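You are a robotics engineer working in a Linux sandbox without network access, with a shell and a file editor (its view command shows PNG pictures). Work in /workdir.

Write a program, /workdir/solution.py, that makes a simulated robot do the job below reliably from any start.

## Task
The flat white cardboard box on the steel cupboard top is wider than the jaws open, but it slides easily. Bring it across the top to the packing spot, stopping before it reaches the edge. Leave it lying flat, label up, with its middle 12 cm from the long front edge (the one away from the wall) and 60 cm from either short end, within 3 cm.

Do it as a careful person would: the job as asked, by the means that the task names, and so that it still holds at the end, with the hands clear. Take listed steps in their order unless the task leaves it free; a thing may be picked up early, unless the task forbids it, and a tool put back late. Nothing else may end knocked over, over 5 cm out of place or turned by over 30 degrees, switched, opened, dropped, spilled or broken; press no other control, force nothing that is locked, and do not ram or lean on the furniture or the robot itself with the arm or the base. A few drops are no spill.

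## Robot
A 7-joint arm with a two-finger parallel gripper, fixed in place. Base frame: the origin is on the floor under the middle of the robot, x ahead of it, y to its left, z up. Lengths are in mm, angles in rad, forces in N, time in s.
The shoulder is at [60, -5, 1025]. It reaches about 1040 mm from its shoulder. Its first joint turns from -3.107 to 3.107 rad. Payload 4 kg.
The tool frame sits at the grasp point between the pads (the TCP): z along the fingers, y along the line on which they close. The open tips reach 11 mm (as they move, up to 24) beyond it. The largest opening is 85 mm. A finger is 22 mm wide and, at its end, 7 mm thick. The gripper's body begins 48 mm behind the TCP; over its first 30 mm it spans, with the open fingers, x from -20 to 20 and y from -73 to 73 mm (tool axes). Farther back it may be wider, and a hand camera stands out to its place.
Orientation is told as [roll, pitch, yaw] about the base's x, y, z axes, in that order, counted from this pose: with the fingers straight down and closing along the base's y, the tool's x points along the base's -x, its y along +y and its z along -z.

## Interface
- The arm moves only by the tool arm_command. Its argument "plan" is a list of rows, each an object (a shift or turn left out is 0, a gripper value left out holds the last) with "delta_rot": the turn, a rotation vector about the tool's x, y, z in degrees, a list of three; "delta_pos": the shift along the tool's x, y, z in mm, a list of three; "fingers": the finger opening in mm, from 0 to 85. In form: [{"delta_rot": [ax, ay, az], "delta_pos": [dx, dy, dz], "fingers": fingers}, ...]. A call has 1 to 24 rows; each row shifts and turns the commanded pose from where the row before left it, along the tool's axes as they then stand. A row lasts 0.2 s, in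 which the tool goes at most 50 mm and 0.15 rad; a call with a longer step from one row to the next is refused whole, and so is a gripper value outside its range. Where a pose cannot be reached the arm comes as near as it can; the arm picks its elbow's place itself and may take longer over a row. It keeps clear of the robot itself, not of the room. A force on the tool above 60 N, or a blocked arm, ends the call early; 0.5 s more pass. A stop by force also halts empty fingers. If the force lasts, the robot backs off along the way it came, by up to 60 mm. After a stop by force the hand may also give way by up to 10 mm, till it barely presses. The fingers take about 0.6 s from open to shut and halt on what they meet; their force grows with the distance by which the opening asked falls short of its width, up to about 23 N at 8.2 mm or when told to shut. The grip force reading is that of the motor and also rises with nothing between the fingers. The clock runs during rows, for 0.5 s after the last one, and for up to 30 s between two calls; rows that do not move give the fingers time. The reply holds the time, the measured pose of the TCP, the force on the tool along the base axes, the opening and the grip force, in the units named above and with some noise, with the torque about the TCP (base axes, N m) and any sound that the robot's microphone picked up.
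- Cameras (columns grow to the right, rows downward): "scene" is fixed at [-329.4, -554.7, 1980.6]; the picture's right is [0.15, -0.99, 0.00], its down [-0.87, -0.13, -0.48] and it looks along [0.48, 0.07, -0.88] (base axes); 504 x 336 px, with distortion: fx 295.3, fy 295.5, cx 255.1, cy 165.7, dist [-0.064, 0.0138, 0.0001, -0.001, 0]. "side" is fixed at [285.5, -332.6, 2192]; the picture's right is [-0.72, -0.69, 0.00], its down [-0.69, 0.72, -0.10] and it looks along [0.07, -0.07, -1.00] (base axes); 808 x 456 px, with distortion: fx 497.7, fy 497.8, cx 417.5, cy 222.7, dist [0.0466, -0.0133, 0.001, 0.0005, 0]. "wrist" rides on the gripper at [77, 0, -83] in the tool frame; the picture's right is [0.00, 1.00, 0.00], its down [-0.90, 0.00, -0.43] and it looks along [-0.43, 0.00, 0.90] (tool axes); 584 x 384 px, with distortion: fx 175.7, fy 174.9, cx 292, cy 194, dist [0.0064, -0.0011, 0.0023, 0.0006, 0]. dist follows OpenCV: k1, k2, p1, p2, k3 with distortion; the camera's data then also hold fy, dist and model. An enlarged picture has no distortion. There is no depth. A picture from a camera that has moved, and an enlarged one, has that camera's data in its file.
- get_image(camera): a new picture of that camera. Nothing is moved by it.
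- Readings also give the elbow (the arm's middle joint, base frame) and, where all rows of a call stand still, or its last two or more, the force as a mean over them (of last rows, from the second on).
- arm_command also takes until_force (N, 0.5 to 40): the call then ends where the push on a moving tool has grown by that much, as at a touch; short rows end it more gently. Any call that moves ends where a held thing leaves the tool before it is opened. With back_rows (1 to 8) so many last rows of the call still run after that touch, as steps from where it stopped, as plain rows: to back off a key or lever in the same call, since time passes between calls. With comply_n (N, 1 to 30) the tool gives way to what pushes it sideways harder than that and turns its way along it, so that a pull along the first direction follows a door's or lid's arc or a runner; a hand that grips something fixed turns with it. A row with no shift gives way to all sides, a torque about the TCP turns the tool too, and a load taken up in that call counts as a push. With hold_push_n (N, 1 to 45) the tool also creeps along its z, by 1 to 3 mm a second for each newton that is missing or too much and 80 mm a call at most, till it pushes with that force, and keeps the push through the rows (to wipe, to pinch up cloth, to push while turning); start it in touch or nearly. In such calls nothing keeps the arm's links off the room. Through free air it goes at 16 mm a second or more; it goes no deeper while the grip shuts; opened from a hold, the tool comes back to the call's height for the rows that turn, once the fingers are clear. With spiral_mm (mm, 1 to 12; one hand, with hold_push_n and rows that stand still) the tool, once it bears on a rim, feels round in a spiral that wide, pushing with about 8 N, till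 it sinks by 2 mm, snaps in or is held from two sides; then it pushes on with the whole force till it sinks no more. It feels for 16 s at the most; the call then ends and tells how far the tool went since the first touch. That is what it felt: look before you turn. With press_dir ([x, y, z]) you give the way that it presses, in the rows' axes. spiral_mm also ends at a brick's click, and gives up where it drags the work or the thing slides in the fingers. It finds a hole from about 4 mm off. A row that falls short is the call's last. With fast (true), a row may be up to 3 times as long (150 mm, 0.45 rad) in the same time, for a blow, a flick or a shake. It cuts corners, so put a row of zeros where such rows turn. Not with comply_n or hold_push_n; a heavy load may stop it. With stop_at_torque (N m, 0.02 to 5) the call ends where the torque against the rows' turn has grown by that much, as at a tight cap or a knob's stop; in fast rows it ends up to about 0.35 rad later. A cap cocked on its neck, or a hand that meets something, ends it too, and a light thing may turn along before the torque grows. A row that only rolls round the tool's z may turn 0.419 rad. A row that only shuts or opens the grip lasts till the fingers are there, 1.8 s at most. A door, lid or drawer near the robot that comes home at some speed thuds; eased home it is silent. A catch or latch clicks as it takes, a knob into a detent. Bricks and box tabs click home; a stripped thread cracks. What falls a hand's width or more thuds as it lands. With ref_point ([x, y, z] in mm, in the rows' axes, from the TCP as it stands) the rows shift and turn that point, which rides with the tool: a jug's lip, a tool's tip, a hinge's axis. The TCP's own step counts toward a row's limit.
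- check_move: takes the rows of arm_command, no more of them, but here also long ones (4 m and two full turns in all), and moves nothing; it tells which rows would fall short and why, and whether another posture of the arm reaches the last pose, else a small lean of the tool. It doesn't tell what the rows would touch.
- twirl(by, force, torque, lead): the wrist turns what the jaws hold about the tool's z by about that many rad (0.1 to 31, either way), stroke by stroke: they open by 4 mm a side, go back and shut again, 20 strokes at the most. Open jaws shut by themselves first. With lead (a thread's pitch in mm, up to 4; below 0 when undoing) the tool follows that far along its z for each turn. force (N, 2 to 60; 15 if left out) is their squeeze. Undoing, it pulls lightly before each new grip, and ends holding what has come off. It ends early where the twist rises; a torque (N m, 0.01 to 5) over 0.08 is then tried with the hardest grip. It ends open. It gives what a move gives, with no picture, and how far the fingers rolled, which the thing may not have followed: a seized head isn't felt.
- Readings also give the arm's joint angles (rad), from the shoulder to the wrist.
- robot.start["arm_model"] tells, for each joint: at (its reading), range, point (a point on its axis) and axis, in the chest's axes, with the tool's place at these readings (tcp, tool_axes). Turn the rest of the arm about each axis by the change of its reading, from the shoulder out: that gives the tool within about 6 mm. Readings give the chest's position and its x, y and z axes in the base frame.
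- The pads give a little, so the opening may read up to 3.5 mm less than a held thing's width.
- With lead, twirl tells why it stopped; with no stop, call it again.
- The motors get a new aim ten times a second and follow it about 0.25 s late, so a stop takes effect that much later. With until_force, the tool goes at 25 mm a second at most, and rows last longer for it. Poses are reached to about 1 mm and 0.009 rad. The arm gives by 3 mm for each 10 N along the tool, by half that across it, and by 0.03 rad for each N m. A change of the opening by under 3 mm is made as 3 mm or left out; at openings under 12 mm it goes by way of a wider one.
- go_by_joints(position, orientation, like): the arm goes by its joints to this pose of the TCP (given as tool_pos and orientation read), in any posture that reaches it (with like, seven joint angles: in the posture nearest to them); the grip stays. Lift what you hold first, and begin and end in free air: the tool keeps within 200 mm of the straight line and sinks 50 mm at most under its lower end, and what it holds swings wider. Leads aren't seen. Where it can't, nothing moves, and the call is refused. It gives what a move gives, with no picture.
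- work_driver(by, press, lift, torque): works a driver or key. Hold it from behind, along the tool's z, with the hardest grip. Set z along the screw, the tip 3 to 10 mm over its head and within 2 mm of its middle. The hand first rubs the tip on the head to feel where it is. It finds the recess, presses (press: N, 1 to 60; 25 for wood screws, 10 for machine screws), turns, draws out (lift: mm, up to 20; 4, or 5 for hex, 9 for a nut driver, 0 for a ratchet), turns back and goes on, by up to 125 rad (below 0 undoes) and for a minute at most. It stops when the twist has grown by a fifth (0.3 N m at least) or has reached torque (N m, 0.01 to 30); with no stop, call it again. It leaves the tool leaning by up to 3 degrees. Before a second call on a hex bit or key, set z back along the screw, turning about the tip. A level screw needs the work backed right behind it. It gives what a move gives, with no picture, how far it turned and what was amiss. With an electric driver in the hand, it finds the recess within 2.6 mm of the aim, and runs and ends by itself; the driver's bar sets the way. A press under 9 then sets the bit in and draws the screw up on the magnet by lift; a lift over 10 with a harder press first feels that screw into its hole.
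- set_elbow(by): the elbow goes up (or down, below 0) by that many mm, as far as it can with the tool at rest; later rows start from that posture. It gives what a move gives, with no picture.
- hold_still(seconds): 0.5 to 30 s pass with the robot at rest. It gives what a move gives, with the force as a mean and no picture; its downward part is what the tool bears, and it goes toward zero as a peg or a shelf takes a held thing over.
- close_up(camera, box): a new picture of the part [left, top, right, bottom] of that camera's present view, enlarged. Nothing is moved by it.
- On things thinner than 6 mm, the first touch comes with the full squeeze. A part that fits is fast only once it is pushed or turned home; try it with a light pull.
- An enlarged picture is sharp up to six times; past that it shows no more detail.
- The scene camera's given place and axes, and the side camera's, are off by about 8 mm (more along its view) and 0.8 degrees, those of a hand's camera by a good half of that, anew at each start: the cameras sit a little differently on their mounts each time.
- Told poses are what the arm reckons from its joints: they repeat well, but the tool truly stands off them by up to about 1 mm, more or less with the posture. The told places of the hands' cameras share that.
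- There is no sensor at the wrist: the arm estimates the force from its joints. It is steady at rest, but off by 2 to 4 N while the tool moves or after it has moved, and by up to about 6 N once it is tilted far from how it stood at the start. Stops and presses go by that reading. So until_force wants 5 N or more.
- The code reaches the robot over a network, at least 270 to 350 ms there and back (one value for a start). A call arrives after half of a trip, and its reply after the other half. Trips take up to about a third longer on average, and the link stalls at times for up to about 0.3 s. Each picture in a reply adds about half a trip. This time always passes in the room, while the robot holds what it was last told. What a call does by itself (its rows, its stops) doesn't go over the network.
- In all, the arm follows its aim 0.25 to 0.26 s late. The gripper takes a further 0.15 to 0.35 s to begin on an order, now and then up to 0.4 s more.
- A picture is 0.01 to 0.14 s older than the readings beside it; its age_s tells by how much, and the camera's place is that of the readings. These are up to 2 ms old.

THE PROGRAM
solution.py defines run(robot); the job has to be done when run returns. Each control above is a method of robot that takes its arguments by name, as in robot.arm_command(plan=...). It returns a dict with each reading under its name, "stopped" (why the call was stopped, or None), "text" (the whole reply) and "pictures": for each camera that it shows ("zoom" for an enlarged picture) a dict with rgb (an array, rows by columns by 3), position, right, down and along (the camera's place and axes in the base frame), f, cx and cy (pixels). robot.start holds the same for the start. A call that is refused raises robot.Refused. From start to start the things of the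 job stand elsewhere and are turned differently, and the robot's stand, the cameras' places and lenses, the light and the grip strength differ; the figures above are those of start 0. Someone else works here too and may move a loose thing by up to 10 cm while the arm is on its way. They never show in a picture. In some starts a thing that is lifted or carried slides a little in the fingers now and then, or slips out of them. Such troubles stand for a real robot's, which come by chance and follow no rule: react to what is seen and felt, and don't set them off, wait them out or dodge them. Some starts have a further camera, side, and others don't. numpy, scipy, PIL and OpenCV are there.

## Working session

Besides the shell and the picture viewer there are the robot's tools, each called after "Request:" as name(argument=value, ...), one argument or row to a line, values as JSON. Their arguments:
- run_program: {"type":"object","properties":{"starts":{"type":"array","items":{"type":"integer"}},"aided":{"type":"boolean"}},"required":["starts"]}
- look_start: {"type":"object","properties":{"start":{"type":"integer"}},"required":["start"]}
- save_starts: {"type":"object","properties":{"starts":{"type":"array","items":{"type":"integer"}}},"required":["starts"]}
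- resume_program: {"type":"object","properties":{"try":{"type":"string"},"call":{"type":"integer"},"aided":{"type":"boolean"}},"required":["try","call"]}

Start 0 reads:
clock: 0.0
tool_pos: [366.5, -86.5, 1192.8]
orientation: [0.0, 0.0, 0.002]
ft_force: [0.0, 0.0, 0.0]
ft_torque: [0.0, 0.0, 0.0]
opening: 85.2
finger_force: 0.0
joint angles: [0.049, 0.014, 0.339, 1.375, -0.005, 1.754, -2.852]
elbow: [67.8, -4.9, 1444.8]
chest position: [-0.1, 0.0, 1024.9]
chest axes: [[1.0, 0.0004, 0.0], [-0.0004, 1.0, 0.0], [0.0, 0.0, 1.0]]
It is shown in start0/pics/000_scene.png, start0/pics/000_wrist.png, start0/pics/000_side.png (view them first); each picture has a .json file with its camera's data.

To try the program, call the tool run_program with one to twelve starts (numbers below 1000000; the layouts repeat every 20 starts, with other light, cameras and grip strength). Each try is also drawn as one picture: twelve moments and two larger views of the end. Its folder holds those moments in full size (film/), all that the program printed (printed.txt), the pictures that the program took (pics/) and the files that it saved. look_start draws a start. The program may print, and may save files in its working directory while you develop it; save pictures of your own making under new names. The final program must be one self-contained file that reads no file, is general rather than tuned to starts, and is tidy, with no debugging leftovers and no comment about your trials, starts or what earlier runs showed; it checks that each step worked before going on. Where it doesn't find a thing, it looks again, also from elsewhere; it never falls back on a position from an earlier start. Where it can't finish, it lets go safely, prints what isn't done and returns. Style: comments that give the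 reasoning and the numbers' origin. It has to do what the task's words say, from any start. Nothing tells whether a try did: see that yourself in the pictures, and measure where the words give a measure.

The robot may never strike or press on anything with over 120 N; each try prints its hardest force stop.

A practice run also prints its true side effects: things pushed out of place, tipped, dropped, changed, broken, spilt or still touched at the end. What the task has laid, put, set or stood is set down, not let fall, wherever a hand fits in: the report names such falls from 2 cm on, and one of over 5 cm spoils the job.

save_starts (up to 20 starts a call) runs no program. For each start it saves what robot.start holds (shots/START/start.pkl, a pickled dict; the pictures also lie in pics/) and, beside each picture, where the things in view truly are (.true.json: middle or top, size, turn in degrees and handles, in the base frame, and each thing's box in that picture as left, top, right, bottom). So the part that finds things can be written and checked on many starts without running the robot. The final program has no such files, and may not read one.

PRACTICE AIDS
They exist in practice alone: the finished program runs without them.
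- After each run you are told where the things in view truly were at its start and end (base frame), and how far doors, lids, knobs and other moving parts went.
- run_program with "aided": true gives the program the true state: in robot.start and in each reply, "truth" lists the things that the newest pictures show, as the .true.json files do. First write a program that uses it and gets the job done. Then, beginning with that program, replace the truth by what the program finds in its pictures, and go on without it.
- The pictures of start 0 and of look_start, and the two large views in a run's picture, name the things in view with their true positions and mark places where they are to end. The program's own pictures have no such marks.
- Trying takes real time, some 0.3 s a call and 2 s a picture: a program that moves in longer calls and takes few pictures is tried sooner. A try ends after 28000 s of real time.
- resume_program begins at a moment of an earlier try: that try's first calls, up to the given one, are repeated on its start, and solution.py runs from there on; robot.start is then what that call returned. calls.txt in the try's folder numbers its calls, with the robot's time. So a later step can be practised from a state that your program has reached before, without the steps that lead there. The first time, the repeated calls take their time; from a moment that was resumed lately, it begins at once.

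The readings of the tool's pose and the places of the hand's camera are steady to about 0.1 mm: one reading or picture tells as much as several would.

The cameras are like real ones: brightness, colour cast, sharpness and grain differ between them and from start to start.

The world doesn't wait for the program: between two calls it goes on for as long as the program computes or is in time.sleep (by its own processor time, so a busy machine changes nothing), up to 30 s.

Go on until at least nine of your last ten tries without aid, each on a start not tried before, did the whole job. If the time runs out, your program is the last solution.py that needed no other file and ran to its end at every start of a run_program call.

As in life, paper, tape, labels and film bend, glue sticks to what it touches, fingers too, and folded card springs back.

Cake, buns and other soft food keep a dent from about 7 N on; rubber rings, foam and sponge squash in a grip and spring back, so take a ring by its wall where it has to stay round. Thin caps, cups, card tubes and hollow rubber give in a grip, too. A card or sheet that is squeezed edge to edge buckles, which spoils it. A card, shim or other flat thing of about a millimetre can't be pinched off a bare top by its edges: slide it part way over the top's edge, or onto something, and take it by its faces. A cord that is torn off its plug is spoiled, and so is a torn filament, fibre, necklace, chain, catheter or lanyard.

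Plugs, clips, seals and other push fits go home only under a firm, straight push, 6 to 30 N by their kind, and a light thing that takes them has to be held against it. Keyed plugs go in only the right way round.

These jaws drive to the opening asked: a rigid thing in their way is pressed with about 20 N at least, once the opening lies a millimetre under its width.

```bash
cd /workdir; ls -laR . | head -50; for f in start0/pics/*.json; do echo $f; cat $f; echo; done
```

```text
.:
total 16
drwxr-xr-x  4 agent agent 4096 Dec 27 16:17 .
drwxr-xr-x 22 root  root  4096 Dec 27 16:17 ..
drwxr-xr-x  2 agent agent 4096 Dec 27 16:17 pics
drwxr-xr-x  3 agent agent 4096 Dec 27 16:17 start0

./pics:
total 8
drwxr-xr-x 2 agent agent 4096 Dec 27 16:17 .
drwxr-xr-x 4 agent agent 4096 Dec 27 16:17 ..

./start0:
total 12
drwxr-xr-x 3 agent agent 4096 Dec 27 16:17 .
drwxr-xr-x 4 agent agent 4096 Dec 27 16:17 ..
drwxr-xr-x 2 agent agent 4096 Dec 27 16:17 pics

./start0/pics:
total 1052
drwxr-xr-x 2 agent agent   4096 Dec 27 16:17 .
drwxr-xr-x 3 agent agent   4096 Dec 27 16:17 ..
-rw-r--r-- 1 agent agent    274 Jan  1  1970 000_scene.json
-rw-r--r-- 1 agent agent 226227 Jan  1  1970 000_scene.png
-rw-r--r-- 1 agent agent    274 Jan  1  1970 000_side.json
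-rw-r--r-- 1 agent agent 516732 Jan  1  1970 000_side.png
-rw-r--r-- 1 agent agent    271 Jan  1  1970 000_wrist.json
-rw-r--r-- 1 agent agent 303591 Jan  1  1970 000_wrist.png
start0/pics/000_scene.json
{"position": [-329.4, -554.7, 1980.6], "right": [0.1495, -0.9888, 0.0], "down": [-0.8662, -0.1309, -0.4823], "along": [0.4769, 0.0721, -0.876], "f": 295.3, "cx": 255.1, "cy": 165.7, "fy": 295.5, "dist": [-0.064, 0.0138, 0.0001, -0.001, 0], "model": "radial", "age_s": 0.079}
start0/pics/000_side.json
{"position": [285.5, -332.6, 2192.0], "right": [-0.7226, -0.6913, 0.0], "down": [-0.6879, 0.7191, -0.0984], "along": [0.068, -0.0711, -0.9951], "f": 497.7, "cx": 417.5, "cy": 222.7, "fy": 497.8, "dist": [0.0466, -0.0133, 0.001, 0.0005, 0], "model": "radial", "age_s": 0.075}
start0/pics/000_wrist.json
{"position": [289.4, -87.2, 1276.5], "right": [0.0001, 1.0, 0.0009], "down": [0.9033, -0.0004, 0.4291], "along": [0.4291, 0.0008, -0.9033], "f": 175.7, "cx": 292.0, "cy": 194.0, "fy": 174.9, "dist": [0.0064, -0.0011, 0.0023, 0.0006, 0], "model": "radial", "age_s": 0.025}
```

View /workdir/start0/pics/000_scene.png

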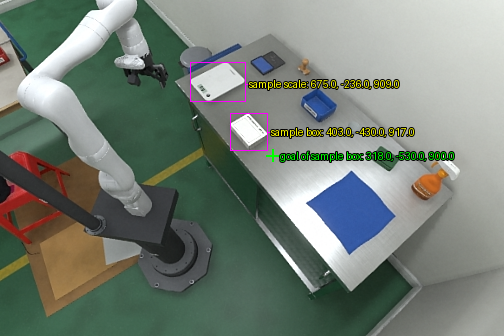

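View /workdir/start0/pics/000_wrist.png

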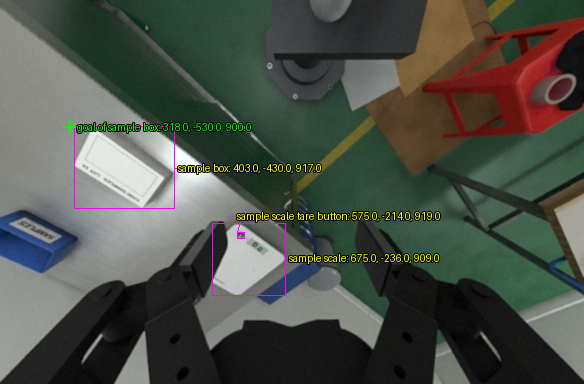

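View /workdir/start0/pics/000_side.png

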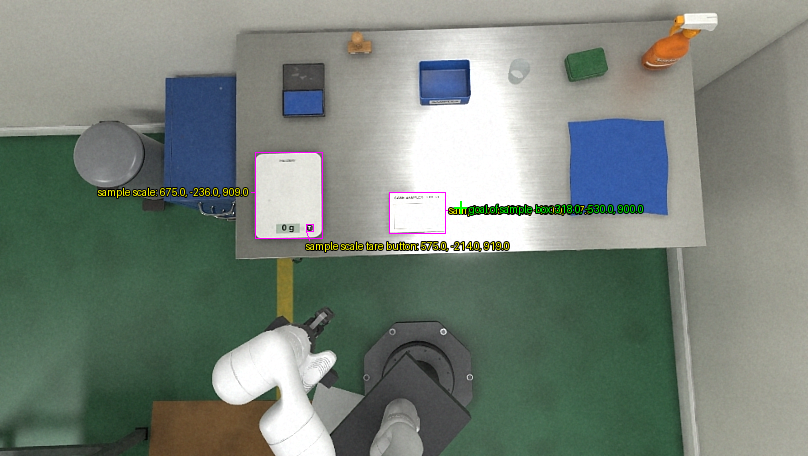

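Request:
save_starts(
  starts=[0,1,2,3,4,5,6,7,8,9,10,11,12,13,14,15,16,17,18,19],
)

```text
shots/0: start.pkl, pics/000_scene.true.json, pics/000_wrist.true.json, pics/000_side.true.json
shots/1: start.pkl, pics/000_scene.true.json, pics/000_wrist.true.json, pics/000_side.true.json
shots/2: start.pkl, pics/000_scene.true.json, pics/000_wrist.true.json, pics/000_side.true.json
shots/3: start.pkl, pics/000_scene.true.json, pics/000_wrist.true.json, pics/000_side.true.json
shots/4: start.pkl, pics/000_scene.true.json, pics/000_wrist.true.json, pics/000_side.true.json
shots/5: start.pkl, pics/000_scene.true.json, pics/000_wrist.true.json, pics/000_side.true.json
shots/6: start.pkl, pics/000_scene.true.json, pics/000_wrist.true.json, pics/000_side.true.json
shots/7: start.pkl, pics/000_scene.true.json, pics/000_wrist.true.json, pics/000_side.true.json
shots/8: start.pkl, pics/000_scene.true.json, pics/000_wrist.true.json, pics/000_side.true.json
shots/9: start.pkl, pics/000_scene.true.json, pics/000_wrist.true.json, pics/000_side.true.json
shots/10: start.pkl, pics/000_scene.true.json, pics/000_wrist.true.json, pics/000_side.true.json
shots/11: start.pkl, pics/000_scene.true.json, pics/000_wrist.true.json, pics/000_side.true.json
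shots/12: start.pkl, pics/000_scene.true.json, pics/000_wrist.true.json, pics/000_side.true.json
shots/13: start.pkl, pics/000_scene.true.json, pics/000_wrist.true.json, pics/000_side.true.json
shots/14: start.pkl, pics/000_scene.true.json, pics/000_wrist.true.json, pics/000_side.true.json
shots/15: start.pkl, pics/000_scene.true.json, pics/000_wrist.true.json, pics/000_side.true.json
shots/16: start.pkl, pics/000_scene.true.json, pics/000_wrist.true.json, pics/000_side.true.json
shots/17: start.pkl, pics/000_scene.true.json, pics/000_wrist.true.json, pics/000_side.true.json
shots/18: start.pkl, pics/000_scene.true.json, pics/000_wrist.true.json, pics/000_side.true.json
shots/19: start.pkl, pics/000_scene.true.json, pics/000_wrist.true.json, pics/000_side.true.json
```

```bash
cd /workdir; ls -R shots/0; for f in shots/0/pics/*.true.json; do echo $f; cat $f; echo; done; python3 -c "
import pickle
d=pickle.load(open('shots/0/start.pkl','rb'))
for k,v in d.items():
    if k=='pictures':
        for c,p in v.items():
            print(c,{a:(b if a!='rgb' else (b.shape,b.dtype)) for a,b in p.items()})
    else: print(k,v)
"; nproc; python3 -c "import cv2,scipy,numpy;print(cv2.__version__,scipy.__version__,numpy.__version__)"; pip list 2>/dev/null
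```

```text
shots/0:
pics
start.pkl

shots/0/pics:
000_scene.json
000_scene.png
000_scene.true.json
000_side.json
000_side.png
000_side.true.json
000_wrist.json
000_wrist.png
000_wrist.true.json
shots/0/pics/000_scene.true.json
{"time_s": 0.0, "things": [{"name": "sample box", "centre": [403.0, -430.0, 917.0], "size": [140.0, 100.0, 35.0], "yaw": -135.0, "tilt": 0, "foot_top_z": [900.0, 935.0], "box": [230, 113, 267, 150]}, {"name": "supply cupboard top", "top": [444.0, -656.0, 900.0], "size": [1190.0, 576.0], "yaw": -135.0}, {"name": "sample scale tare button", "centre": [575.0, -214.0, 919.0], "handles": [[575.0, -214.0, 921.0]], "moves": "slides", "axis": [0.0, 0.0, -1.0], "now": -0.0, "shut_open": [0.0, 2.0]}, {"name": "sample scale", "centre": [675.0, -236.0, 909.0], "size": [170.0, 220.0, 18.0], "yaw": -135.0, "tilt": 0, "foot_top_z": [900.0, 918.0], "box": [190, 62, 245, 101]}]}
shots/0/pics/000_side.true.json
{"time_s": 0.0, "things": [{"name": "sample box", "centre": [403.0, -430.0, 917.0], "size": [140.0, 100.0, 35.0], "yaw": -135.0, "tilt": 0, "foot_top_z": [900.0, 935.0], "box": [389, 192, 445, 233]}, {"name": "supply cupboard top", "top": [444.0, -656.0, 900.0], "size": [1190.0, 576.0], "yaw": -135.0}, {"name": "sample scale tare button", "centre": [575.0, -214.0, 919.0], "handles": [[575.0, -214.0, 921.0]], "moves": "slides", "axis": [0.0, 0.0, -1.0], "now": -0.0, "shut_open": [0.0, 2.0], "box": [306, 224, 313, 231]}, {"name": "sample scale", "centre": [675.0, -236.0, 909.0], "size": [170.0, 220.0, 18.0], "yaw": -135.0, "tilt": 0, "foot_top_z": [900.0, 918.0], "box": [255, 152, 322, 238]}]}
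shots/0/pics/000_wrist.true.json
{"time_s": 0.0, "things": [{"name": "sample box", "centre": [403.0, -430.0, 917.0], "size": [140.0, 100.0, 35.0], "yaw": -135.0, "tilt": 0, "foot_top_z": [900.0, 935.0], "box": [74, 126, 174, 208]}, {"name": "supply cupboard top", "top": [444.0, -656.0, 900.0], "size": [1190.0, 576.0], "yaw": -135.0}, {"name": "sample scale tare button", "centre": [575.0, -214.0, 919.0], "handles": [[575.0, -214.0, 921.0]], "moves": "slides", "axis": [0.0, 0.0, -1.0], "now": -0.0, "shut_open": [0.0, 2.0], "box": [237, 232, 244, 238]}, {"name": "sample scale", "centre": [675.0, -236.0, 909.0], "size": [170.0, 220.0, 18.0], "yaw": -135.0, "tilt": 0, "foot_top_z": [900.0, 918.0], "box": [212, 223, 285, 295]}]}
stopped None
text clock: 0.0
tool_pos: [366.5, -86.5, 1192.8]
orientation: [0.0, 0.0, 0.002]
ft_force: [0.0, 0.0, 0.0]
ft_torque: [0.0, 0.0, 0.0]
opening: 85.2
finger_force: 0.0
joint angles: [0.049, 0.014, 0.339, 1.375, -0.005, 1.754, -2.852]
elbow: [67.8, -4.9, 1444.8]
chest position: [-0.1, 0.0, 1024.9]
chest axes: [[1.0, 0.0004, 0.0], [-0.0004, 1.0, 0.0], [0.0, 0.0, 1.0]]
clock 0.0
tool_pos [366.5, -86.5, 1192.8]
orientation [0.0, 0.0, 0.002]
ft_force [0.0, 0.0, 0.0]
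ft_torque [0.0, 0.0, 0.0]
opening 85.2
finger_force 0.0
joint angles [0.049, 0.014, 0.339, 1.375, -0.005, 1.754, -2.852]
elbow [67.8, -4.9, 1444.8]
chest position [-0.1, 0.0, 1024.9]
chest axes [[1.0, 0.0004, 0.0], [-0.0004, 1.0, 0.0], [0.0, 0.0, 1.0]]
scene {'position': array([-329.4, -554.7, 1980.6]), 'right': array([ 0.1495, -0.9888,  0.    ]), 'down': array([-0.8662, -0.1309, -0.4823]), 'along': array([ 0.4769,  0.0721, -0.876 ]), 'f': 295.3, 'cx': 255.1, 'cy': 165.7, 'fy': 295.5, 'dist': array([-0.064 ,  0.0138,  0.0001, -0.001 ,  0.    ]), 'model': 'radial', 'age_s': 0.079, 'rgb': ((336, 504, 3), dtype('uint8'))}
wrist {'position': array([ 289.4,  -87.2, 1276.5]), 'right': array([1.e-04, 1.e+00, 9.e-04]), 'down': array([ 9.033e-01, -4.000e-04,  4.291e-01]), 'along': array([ 4.291e-01,  8.000e-04, -9.033e-01]), 'f': 175.7, 'cx': 292.0, 'cy': 194.0, 'fy': 174.9, 'dist': array([ 0.0064, -0.0011,  0.0023,  0.0006,  0.    ]), 'model': 'radial', 'age_s': 0.025, 'rgb': ((384, 584, 3), dtype('uint8'))}
side {'position': array([ 285.5, -332.6, 2192. ]), 'right': array([-0.7226, -0.6913,  0.    ]), 'down': array([-0.6879,  0.7191, -0.0984]), 'along': array([ 0.068 , -0.0711, -0.9951]), 'f': 497.7, 'cx': 417.5, 'cy': 222.7, 'fy': 497.8, 'dist': array([ 0.0466, -0.0133,  0.001 ,  0.0005,  0.    ]), 'model': 'radial', 'age_s': 0.075, 'rgb': ((456, 808, 3), dtype('uint8'))}
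arm_model {'at': [0.04939, 0.01396, 0.33842, 1.37532, -0.00489, 1.75336, -2.85239], 'range': [[-3.05433, 3.05433], [-2.19911, 2.19911], [-3.05433, 3.05433], [0.03491, 2.53073], [-3.05433, 3.05433], [-2.04204, 2.04204], [-3.05433, 3.05433]], 'point': [[60.0, 0.0, -128.4], [60.3, -5.4, 0.0], [63.5, -11.6, 210.4], [68.3, -5.3, 420.7], [266.6, -57.5, 458.4], [366.5, -86.9, 477.6], [366.6, -86.7, 310.2]], 'axis': [[0.0, 0.0, 1.0], [-0.0494, 0.9988, 0.0], [-0.0139, -0.0007, -0.9999], [0.285, 0.9585, -0.0046], [-0.9429, 0.2795, -0.1813], [0.2841, 0.9588, 0.0002], [0.0002, -0.0003, 1.0]], 'slides': [False, False, False, False, False, False, False], 'tcp': [366.5, -86.6, 168.1], 'tool_axes': [[-1.0, -0.0011, 0.0002], [-0.0011, 1.0, 0.0003], [-0.0002, 0.0003, -1.0]]}
2
4.12.0 1.16.1 2.3.5
```

```bash
cd /workdir; mkdir -p dev; cat > dev/mont.py <<'E'
import pickle,sys,numpy as np,cv2
def mont(ims,cols):
    h=max(i.shape[0] for i in ims); w=max(i.shape[1] for i in ims)
    rows=(len(ims)+cols-1)//cols
    o=np.zeros((rows*h,cols*w,3),np.uint8)
    for k,i in enumerate(ims):
        r,c=divmod(k,cols); o[r*h:r*h+i.shape[0],c*w:c*w+i.shape[1]]=i
    return o
if __name__=='__main__':
    for cam in ['scene','side','wrist']:
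        ims=[]
        for s in range(20):
            d=pickle.load(open(f'shots/{s}/start.pkl','rb'))
            if cam in d['pictures']:
                im=np.ascontiguousarray(d['pictures'][cam]['rgb'][:,:,::-1]); cv2.putText(im,str(s),(5,20),0,0.7,(0,0,255),2); ims.append(im)
        print(cam,len(ims),set(i.shape for i in ims))
        cols=2 if cam=='side' else 3
        n=8 if cam=='side' else 12
        for k in range(0,len(ims),n):
            cv2.imwrite(f'dev/m_{cam}_{k//n}.png',mont(ims[k:k+n],cols))
E
python3 dev/mont.py; ls dev
```

```text
scene 20 {(336, 504, 3)}
side 20 {(456, 808, 3)}
wrist 20 {(384, 584, 3)}
m_scene_0.png
m_scene_1.png
m_side_0.png
m_side_1.png
m_side_2.png
m_wrist_0.png
m_wrist_1.png
mont.py
```

View /workdir/dev/m_scene_0.png

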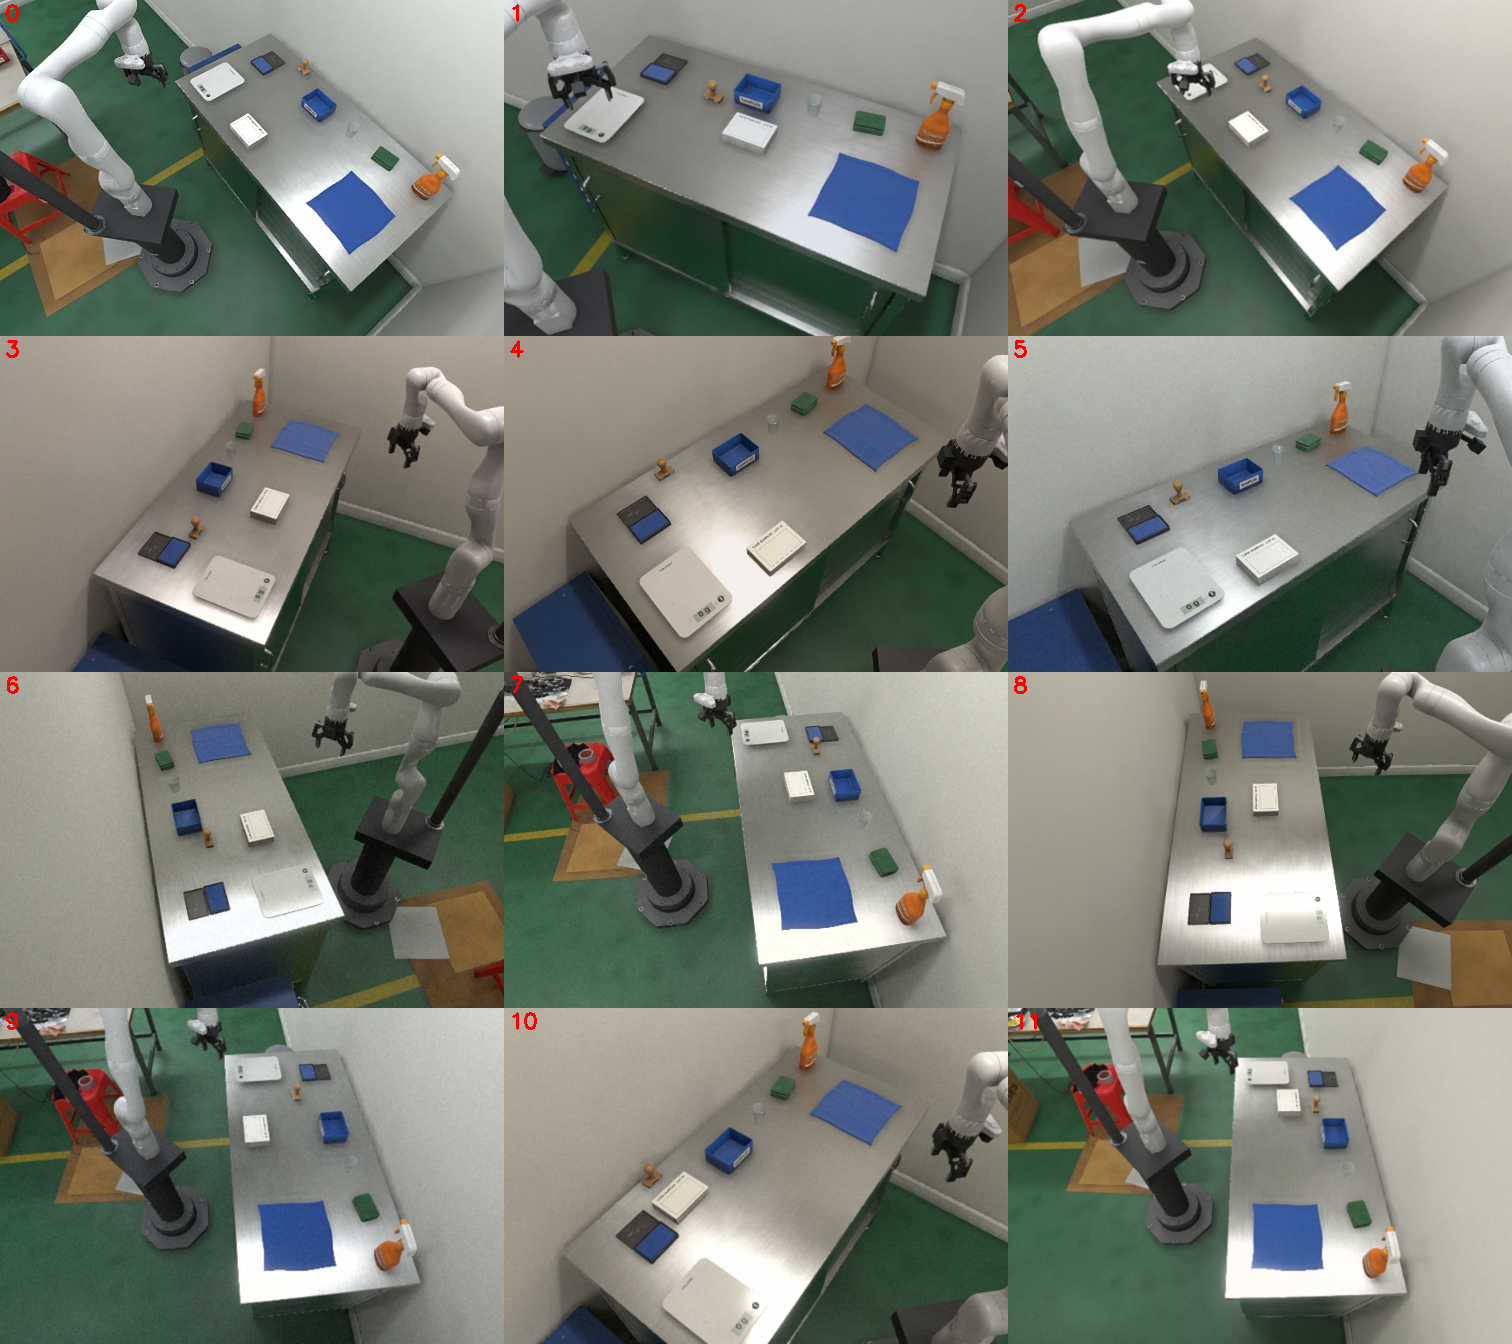

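View /workdir/dev/m_side_0.png

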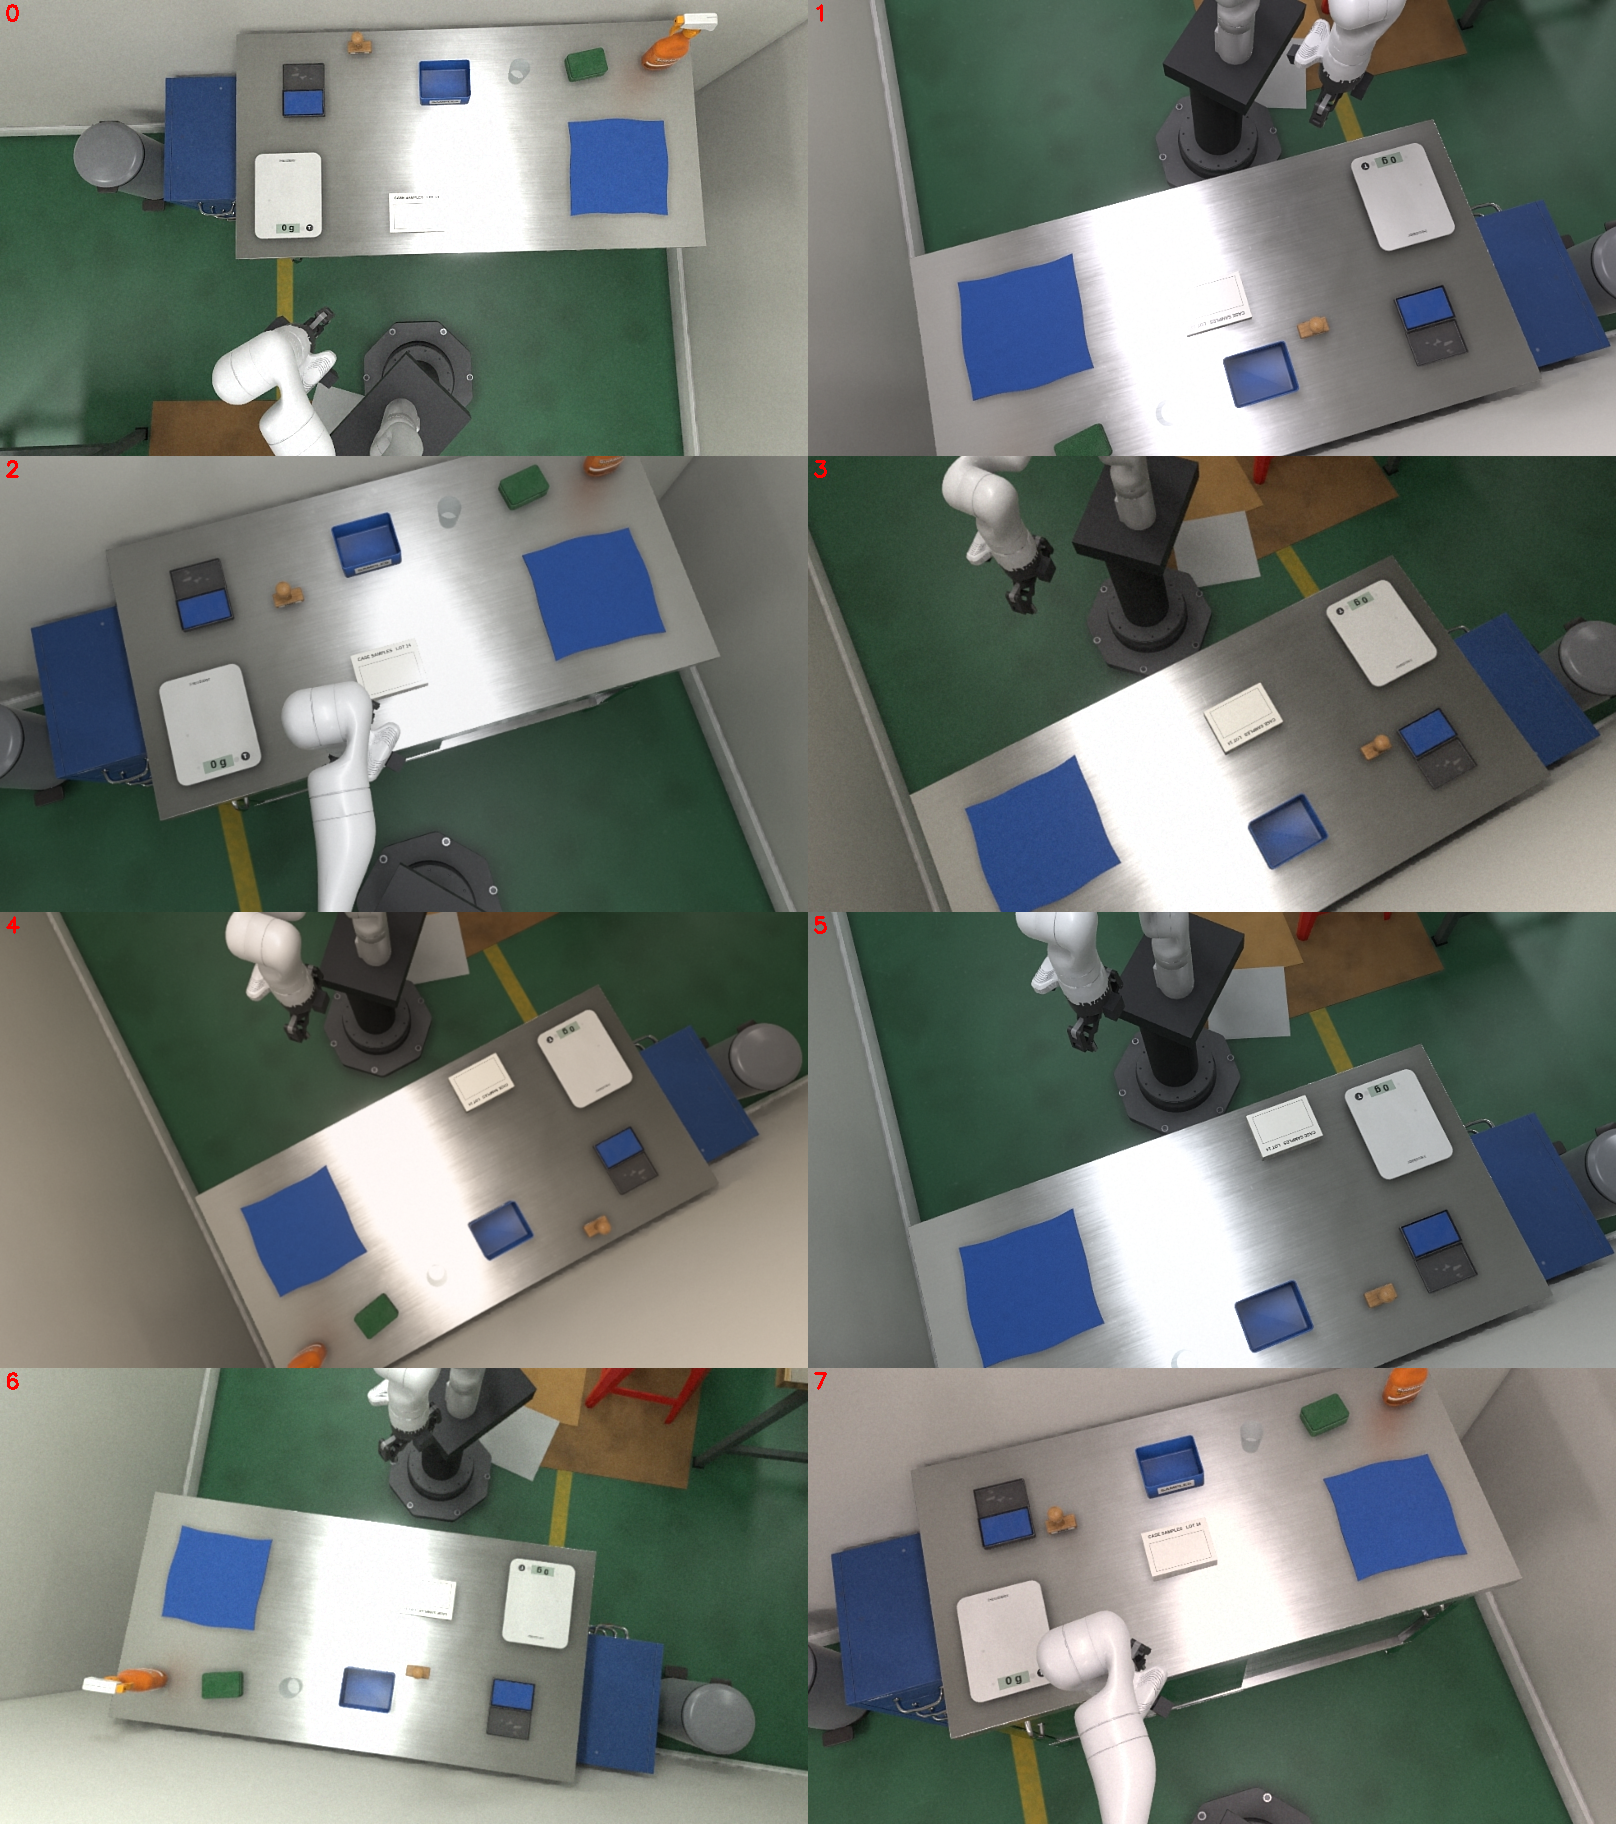

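```bash
cd /workdir; cat > dev/tab.py <<'E'
import json,pickle,numpy as np,glob,sys,os
np.set_printoptions(precision=0,suppress=True,linewidth=200)
for s in sorted(int(x) for x in os.listdir('shots')):
    d=pickle.load(open(f'shots/{s}/start.pkl','rb'))
    th={}
    for f in glob.glob(f'shots/{s}/pics/*.true.json'):
        for t in json.load(open(f))['things']: th[t['name']]=t
    top=th['supply cupboard top']; b=th['sample box']
    a=np.radians(top['yaw']); u=np.array([np.cos(a),np.sin(a)]); v=np.array([-u[1],u[0]]); c=np.array(top['top'][:2])
    L=lambda p:np.array([(np.array(p[:2])-c)@u,(np.array(p[:2])-c)@v+top['size'][1]/2])
    print(s,'top',top['top'],top['size'],top['yaw'],'box',L(b['centre']),b['size'],b['yaw']-top['yaw'],'rob',L([0,0]),'scale',L(th['sample scale']['centre']) if 'sample scale' in th else None,'tool',d['tool_pos'],d['orientation'][2],len(th),list(d['pictures'])[2:])
E
python3 dev/tab.py
```

```text
0 top [444.0, -656.0, 900.0] [1190.0, 576.0] -135.0 box [-131.   99.] [140.0, 100.0, 35.0] 0.0 rob [-150. -490.] scale [-460.  154.] tool [366.5, -86.5, 1192.8] 0.002 4 ['side']
1 top [374.0, -656.0, 900.0] [1190.0, 576.0] -135.0 box [  2. 270.] [140.0, 100.0, 35.0] 0.0 rob [-199. -440.] scale [-460.  154.] tool [385.6, -239.0, 1154.4] 0.002 4 ['side']
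2 top [409.0, -621.0, 900.0] [1190.0, 576.0] -135.0 box [-79. 155.] [140.0, 100.0, 35.0] 0.0 rob [-150. -440.] scale [-460.  154.] tool [331.9, -296.7, 1132.9] 0.002 5 ['side']
3 top [515.0, -656.0, 900.0] [1190.0, 576.0] -135.0 box [-87. 185.] [140.0, 100.0, 35.0] 0.0 rob [-100. -540.] scale None tool [47.8, -427.1, 1090.9] 0.0 2 ['side']
4 top [480.0, -621.0, 900.0] [1190.0, 576.0] -135.0 box [-190.   84.] [140.0, 100.0, 35.0] 0.0 rob [-100. -491.] scale None tool [75.1, -369.0, 1190.9] 0.0 2 ['side']
5 top [480.0, -621.0, 900.0] [1190.0, 576.0] -135.0 box [-221.   77.] [140.0, 100.0, 35.0] 0.0 rob [-100. -491.] scale None tool [118.5, -357.2, 1183.8] 0.0 2 ['side']
6 top [444.0, -656.0, 900.0] [1190.0, 576.0] -135.0 box [-169.  181.] [140.0, 100.0, 35.0] 0.0 rob [-150. -490.] scale None tool [218.6, -306.3, 1178.4] 0.0 2 ['side']
7 top [480.0, -621.0, 900.0] [1190.0, 576.0] -135.0 box [-79. 247.] [140.0, 100.0, 35.0] 0.0 rob [-100. -491.] scale [-460.  154.] tool [410.5, -216.7, 1119.1] 0.002 4 ['side']
8 top [374.0, -656.0, 900.0] [1190.0, 576.0] -135.0 box [ 23. 231.] [140.0, 100.0, 35.0] 0.0 rob [-199. -440.] scale None tool [81.1, -367.8, 1124.5] 0.002 2 ['side']
9 top [444.0, -585.0, 900.0] [1190.0, 576.0] -135.0 box [-72. 108.] [140.0, 100.0, 35.0] 0.0 rob [-100. -440.] scale [-460.  154.] tool [470.2, -83.8, 1092.6] 0.0 5 ['side']
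10 top [444.0, -585.0, 900.0] [1190.0, 576.0] -135.0 box [-272.  440.] [140.0, 100.0, 35.0] 0.0 rob [-100. -440.] scale None tool [40.6, -374.3, 1090.9] 0.002 2 ['side']
11 top [444.0, -585.0, 900.0] [1190.0, 576.0] -135.0 box [-246.  248.] [140.0, 100.0, 35.0] 0.0 rob [-100. -440.] scale [-460.  154.] tool [369.8, -220.2, 1156.0] 0.002 4 ['side']
12 top [444.0, -656.0, 900.0] [1190.0, 576.0] -135.0 box [-59. 282.] [140.0, 100.0, 35.0] 0.0 rob [-150. -490.] scale [-460.  154.] tool [295.8, -232.4, 1121.5] 0.0 4 ['side']
13 top [444.0, -656.0, 900.0] [1190.0, 576.0] -135.0 box [-167.  148.] [140.0, 100.0, 35.0] 0.0 rob [-150. -490.] scale None tool [97.5, -363.5, 1186.0] 0.002 2 ['side']
14 top [444.0, -656.0, 900.0] [1190.0, 576.0] -135.0 box [-149.   78.] [140.0, 100.0, 35.0] 0.0 rob [-150. -490.] scale None tool [332.2, -176.7, 1213.2] 0.0 3 ['side']
15 top [444.0, -656.0, 900.0] [1190.0, 576.0] -135.0 box [  9. 183.] [140.0, 100.0, 35.0] 0.0 rob [-150. -490.] scale None tool [14.2, -376.7, 1165.1] -0.002 2 ['side']
16 top [409.0, -691.0, 900.0] [1190.0, 576.0] -135.0 box [-167.  138.] [140.0, 100.0, 35.0] 0.0 rob [-199. -490.] scale None tool [192.9, -323.4, 1145.1] 0.002 3 ['side']
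17 top [444.0, -656.0, 900.0] [1190.0, 576.0] -135.0 box [-94. 160.] [140.0, 100.0, 35.0] 0.0 rob [-150. -490.] scale None tool [369.9, -65.8, 1197.6] 0.0 3 ['side']
18 top [480.0, -691.0, 900.0] [1190.0, 576.0] -135.0 box [-98. 101.] [140.0, 100.0, 35.0] 0.0 rob [-149. -540.] scale None tool [-47.8, -373.6, 1135.5] 0.002 2 ['side']
19 top [409.0, -691.0, 900.0] [1190.0, 576.0] -135.0 box [-28. 236.] [140.0, 100.0, 35.0] 0.0 rob [-199. -490.] scale [-460.  154.] tool [322.9, -321.9, 1113.7] 0.002 4 ['side']
```

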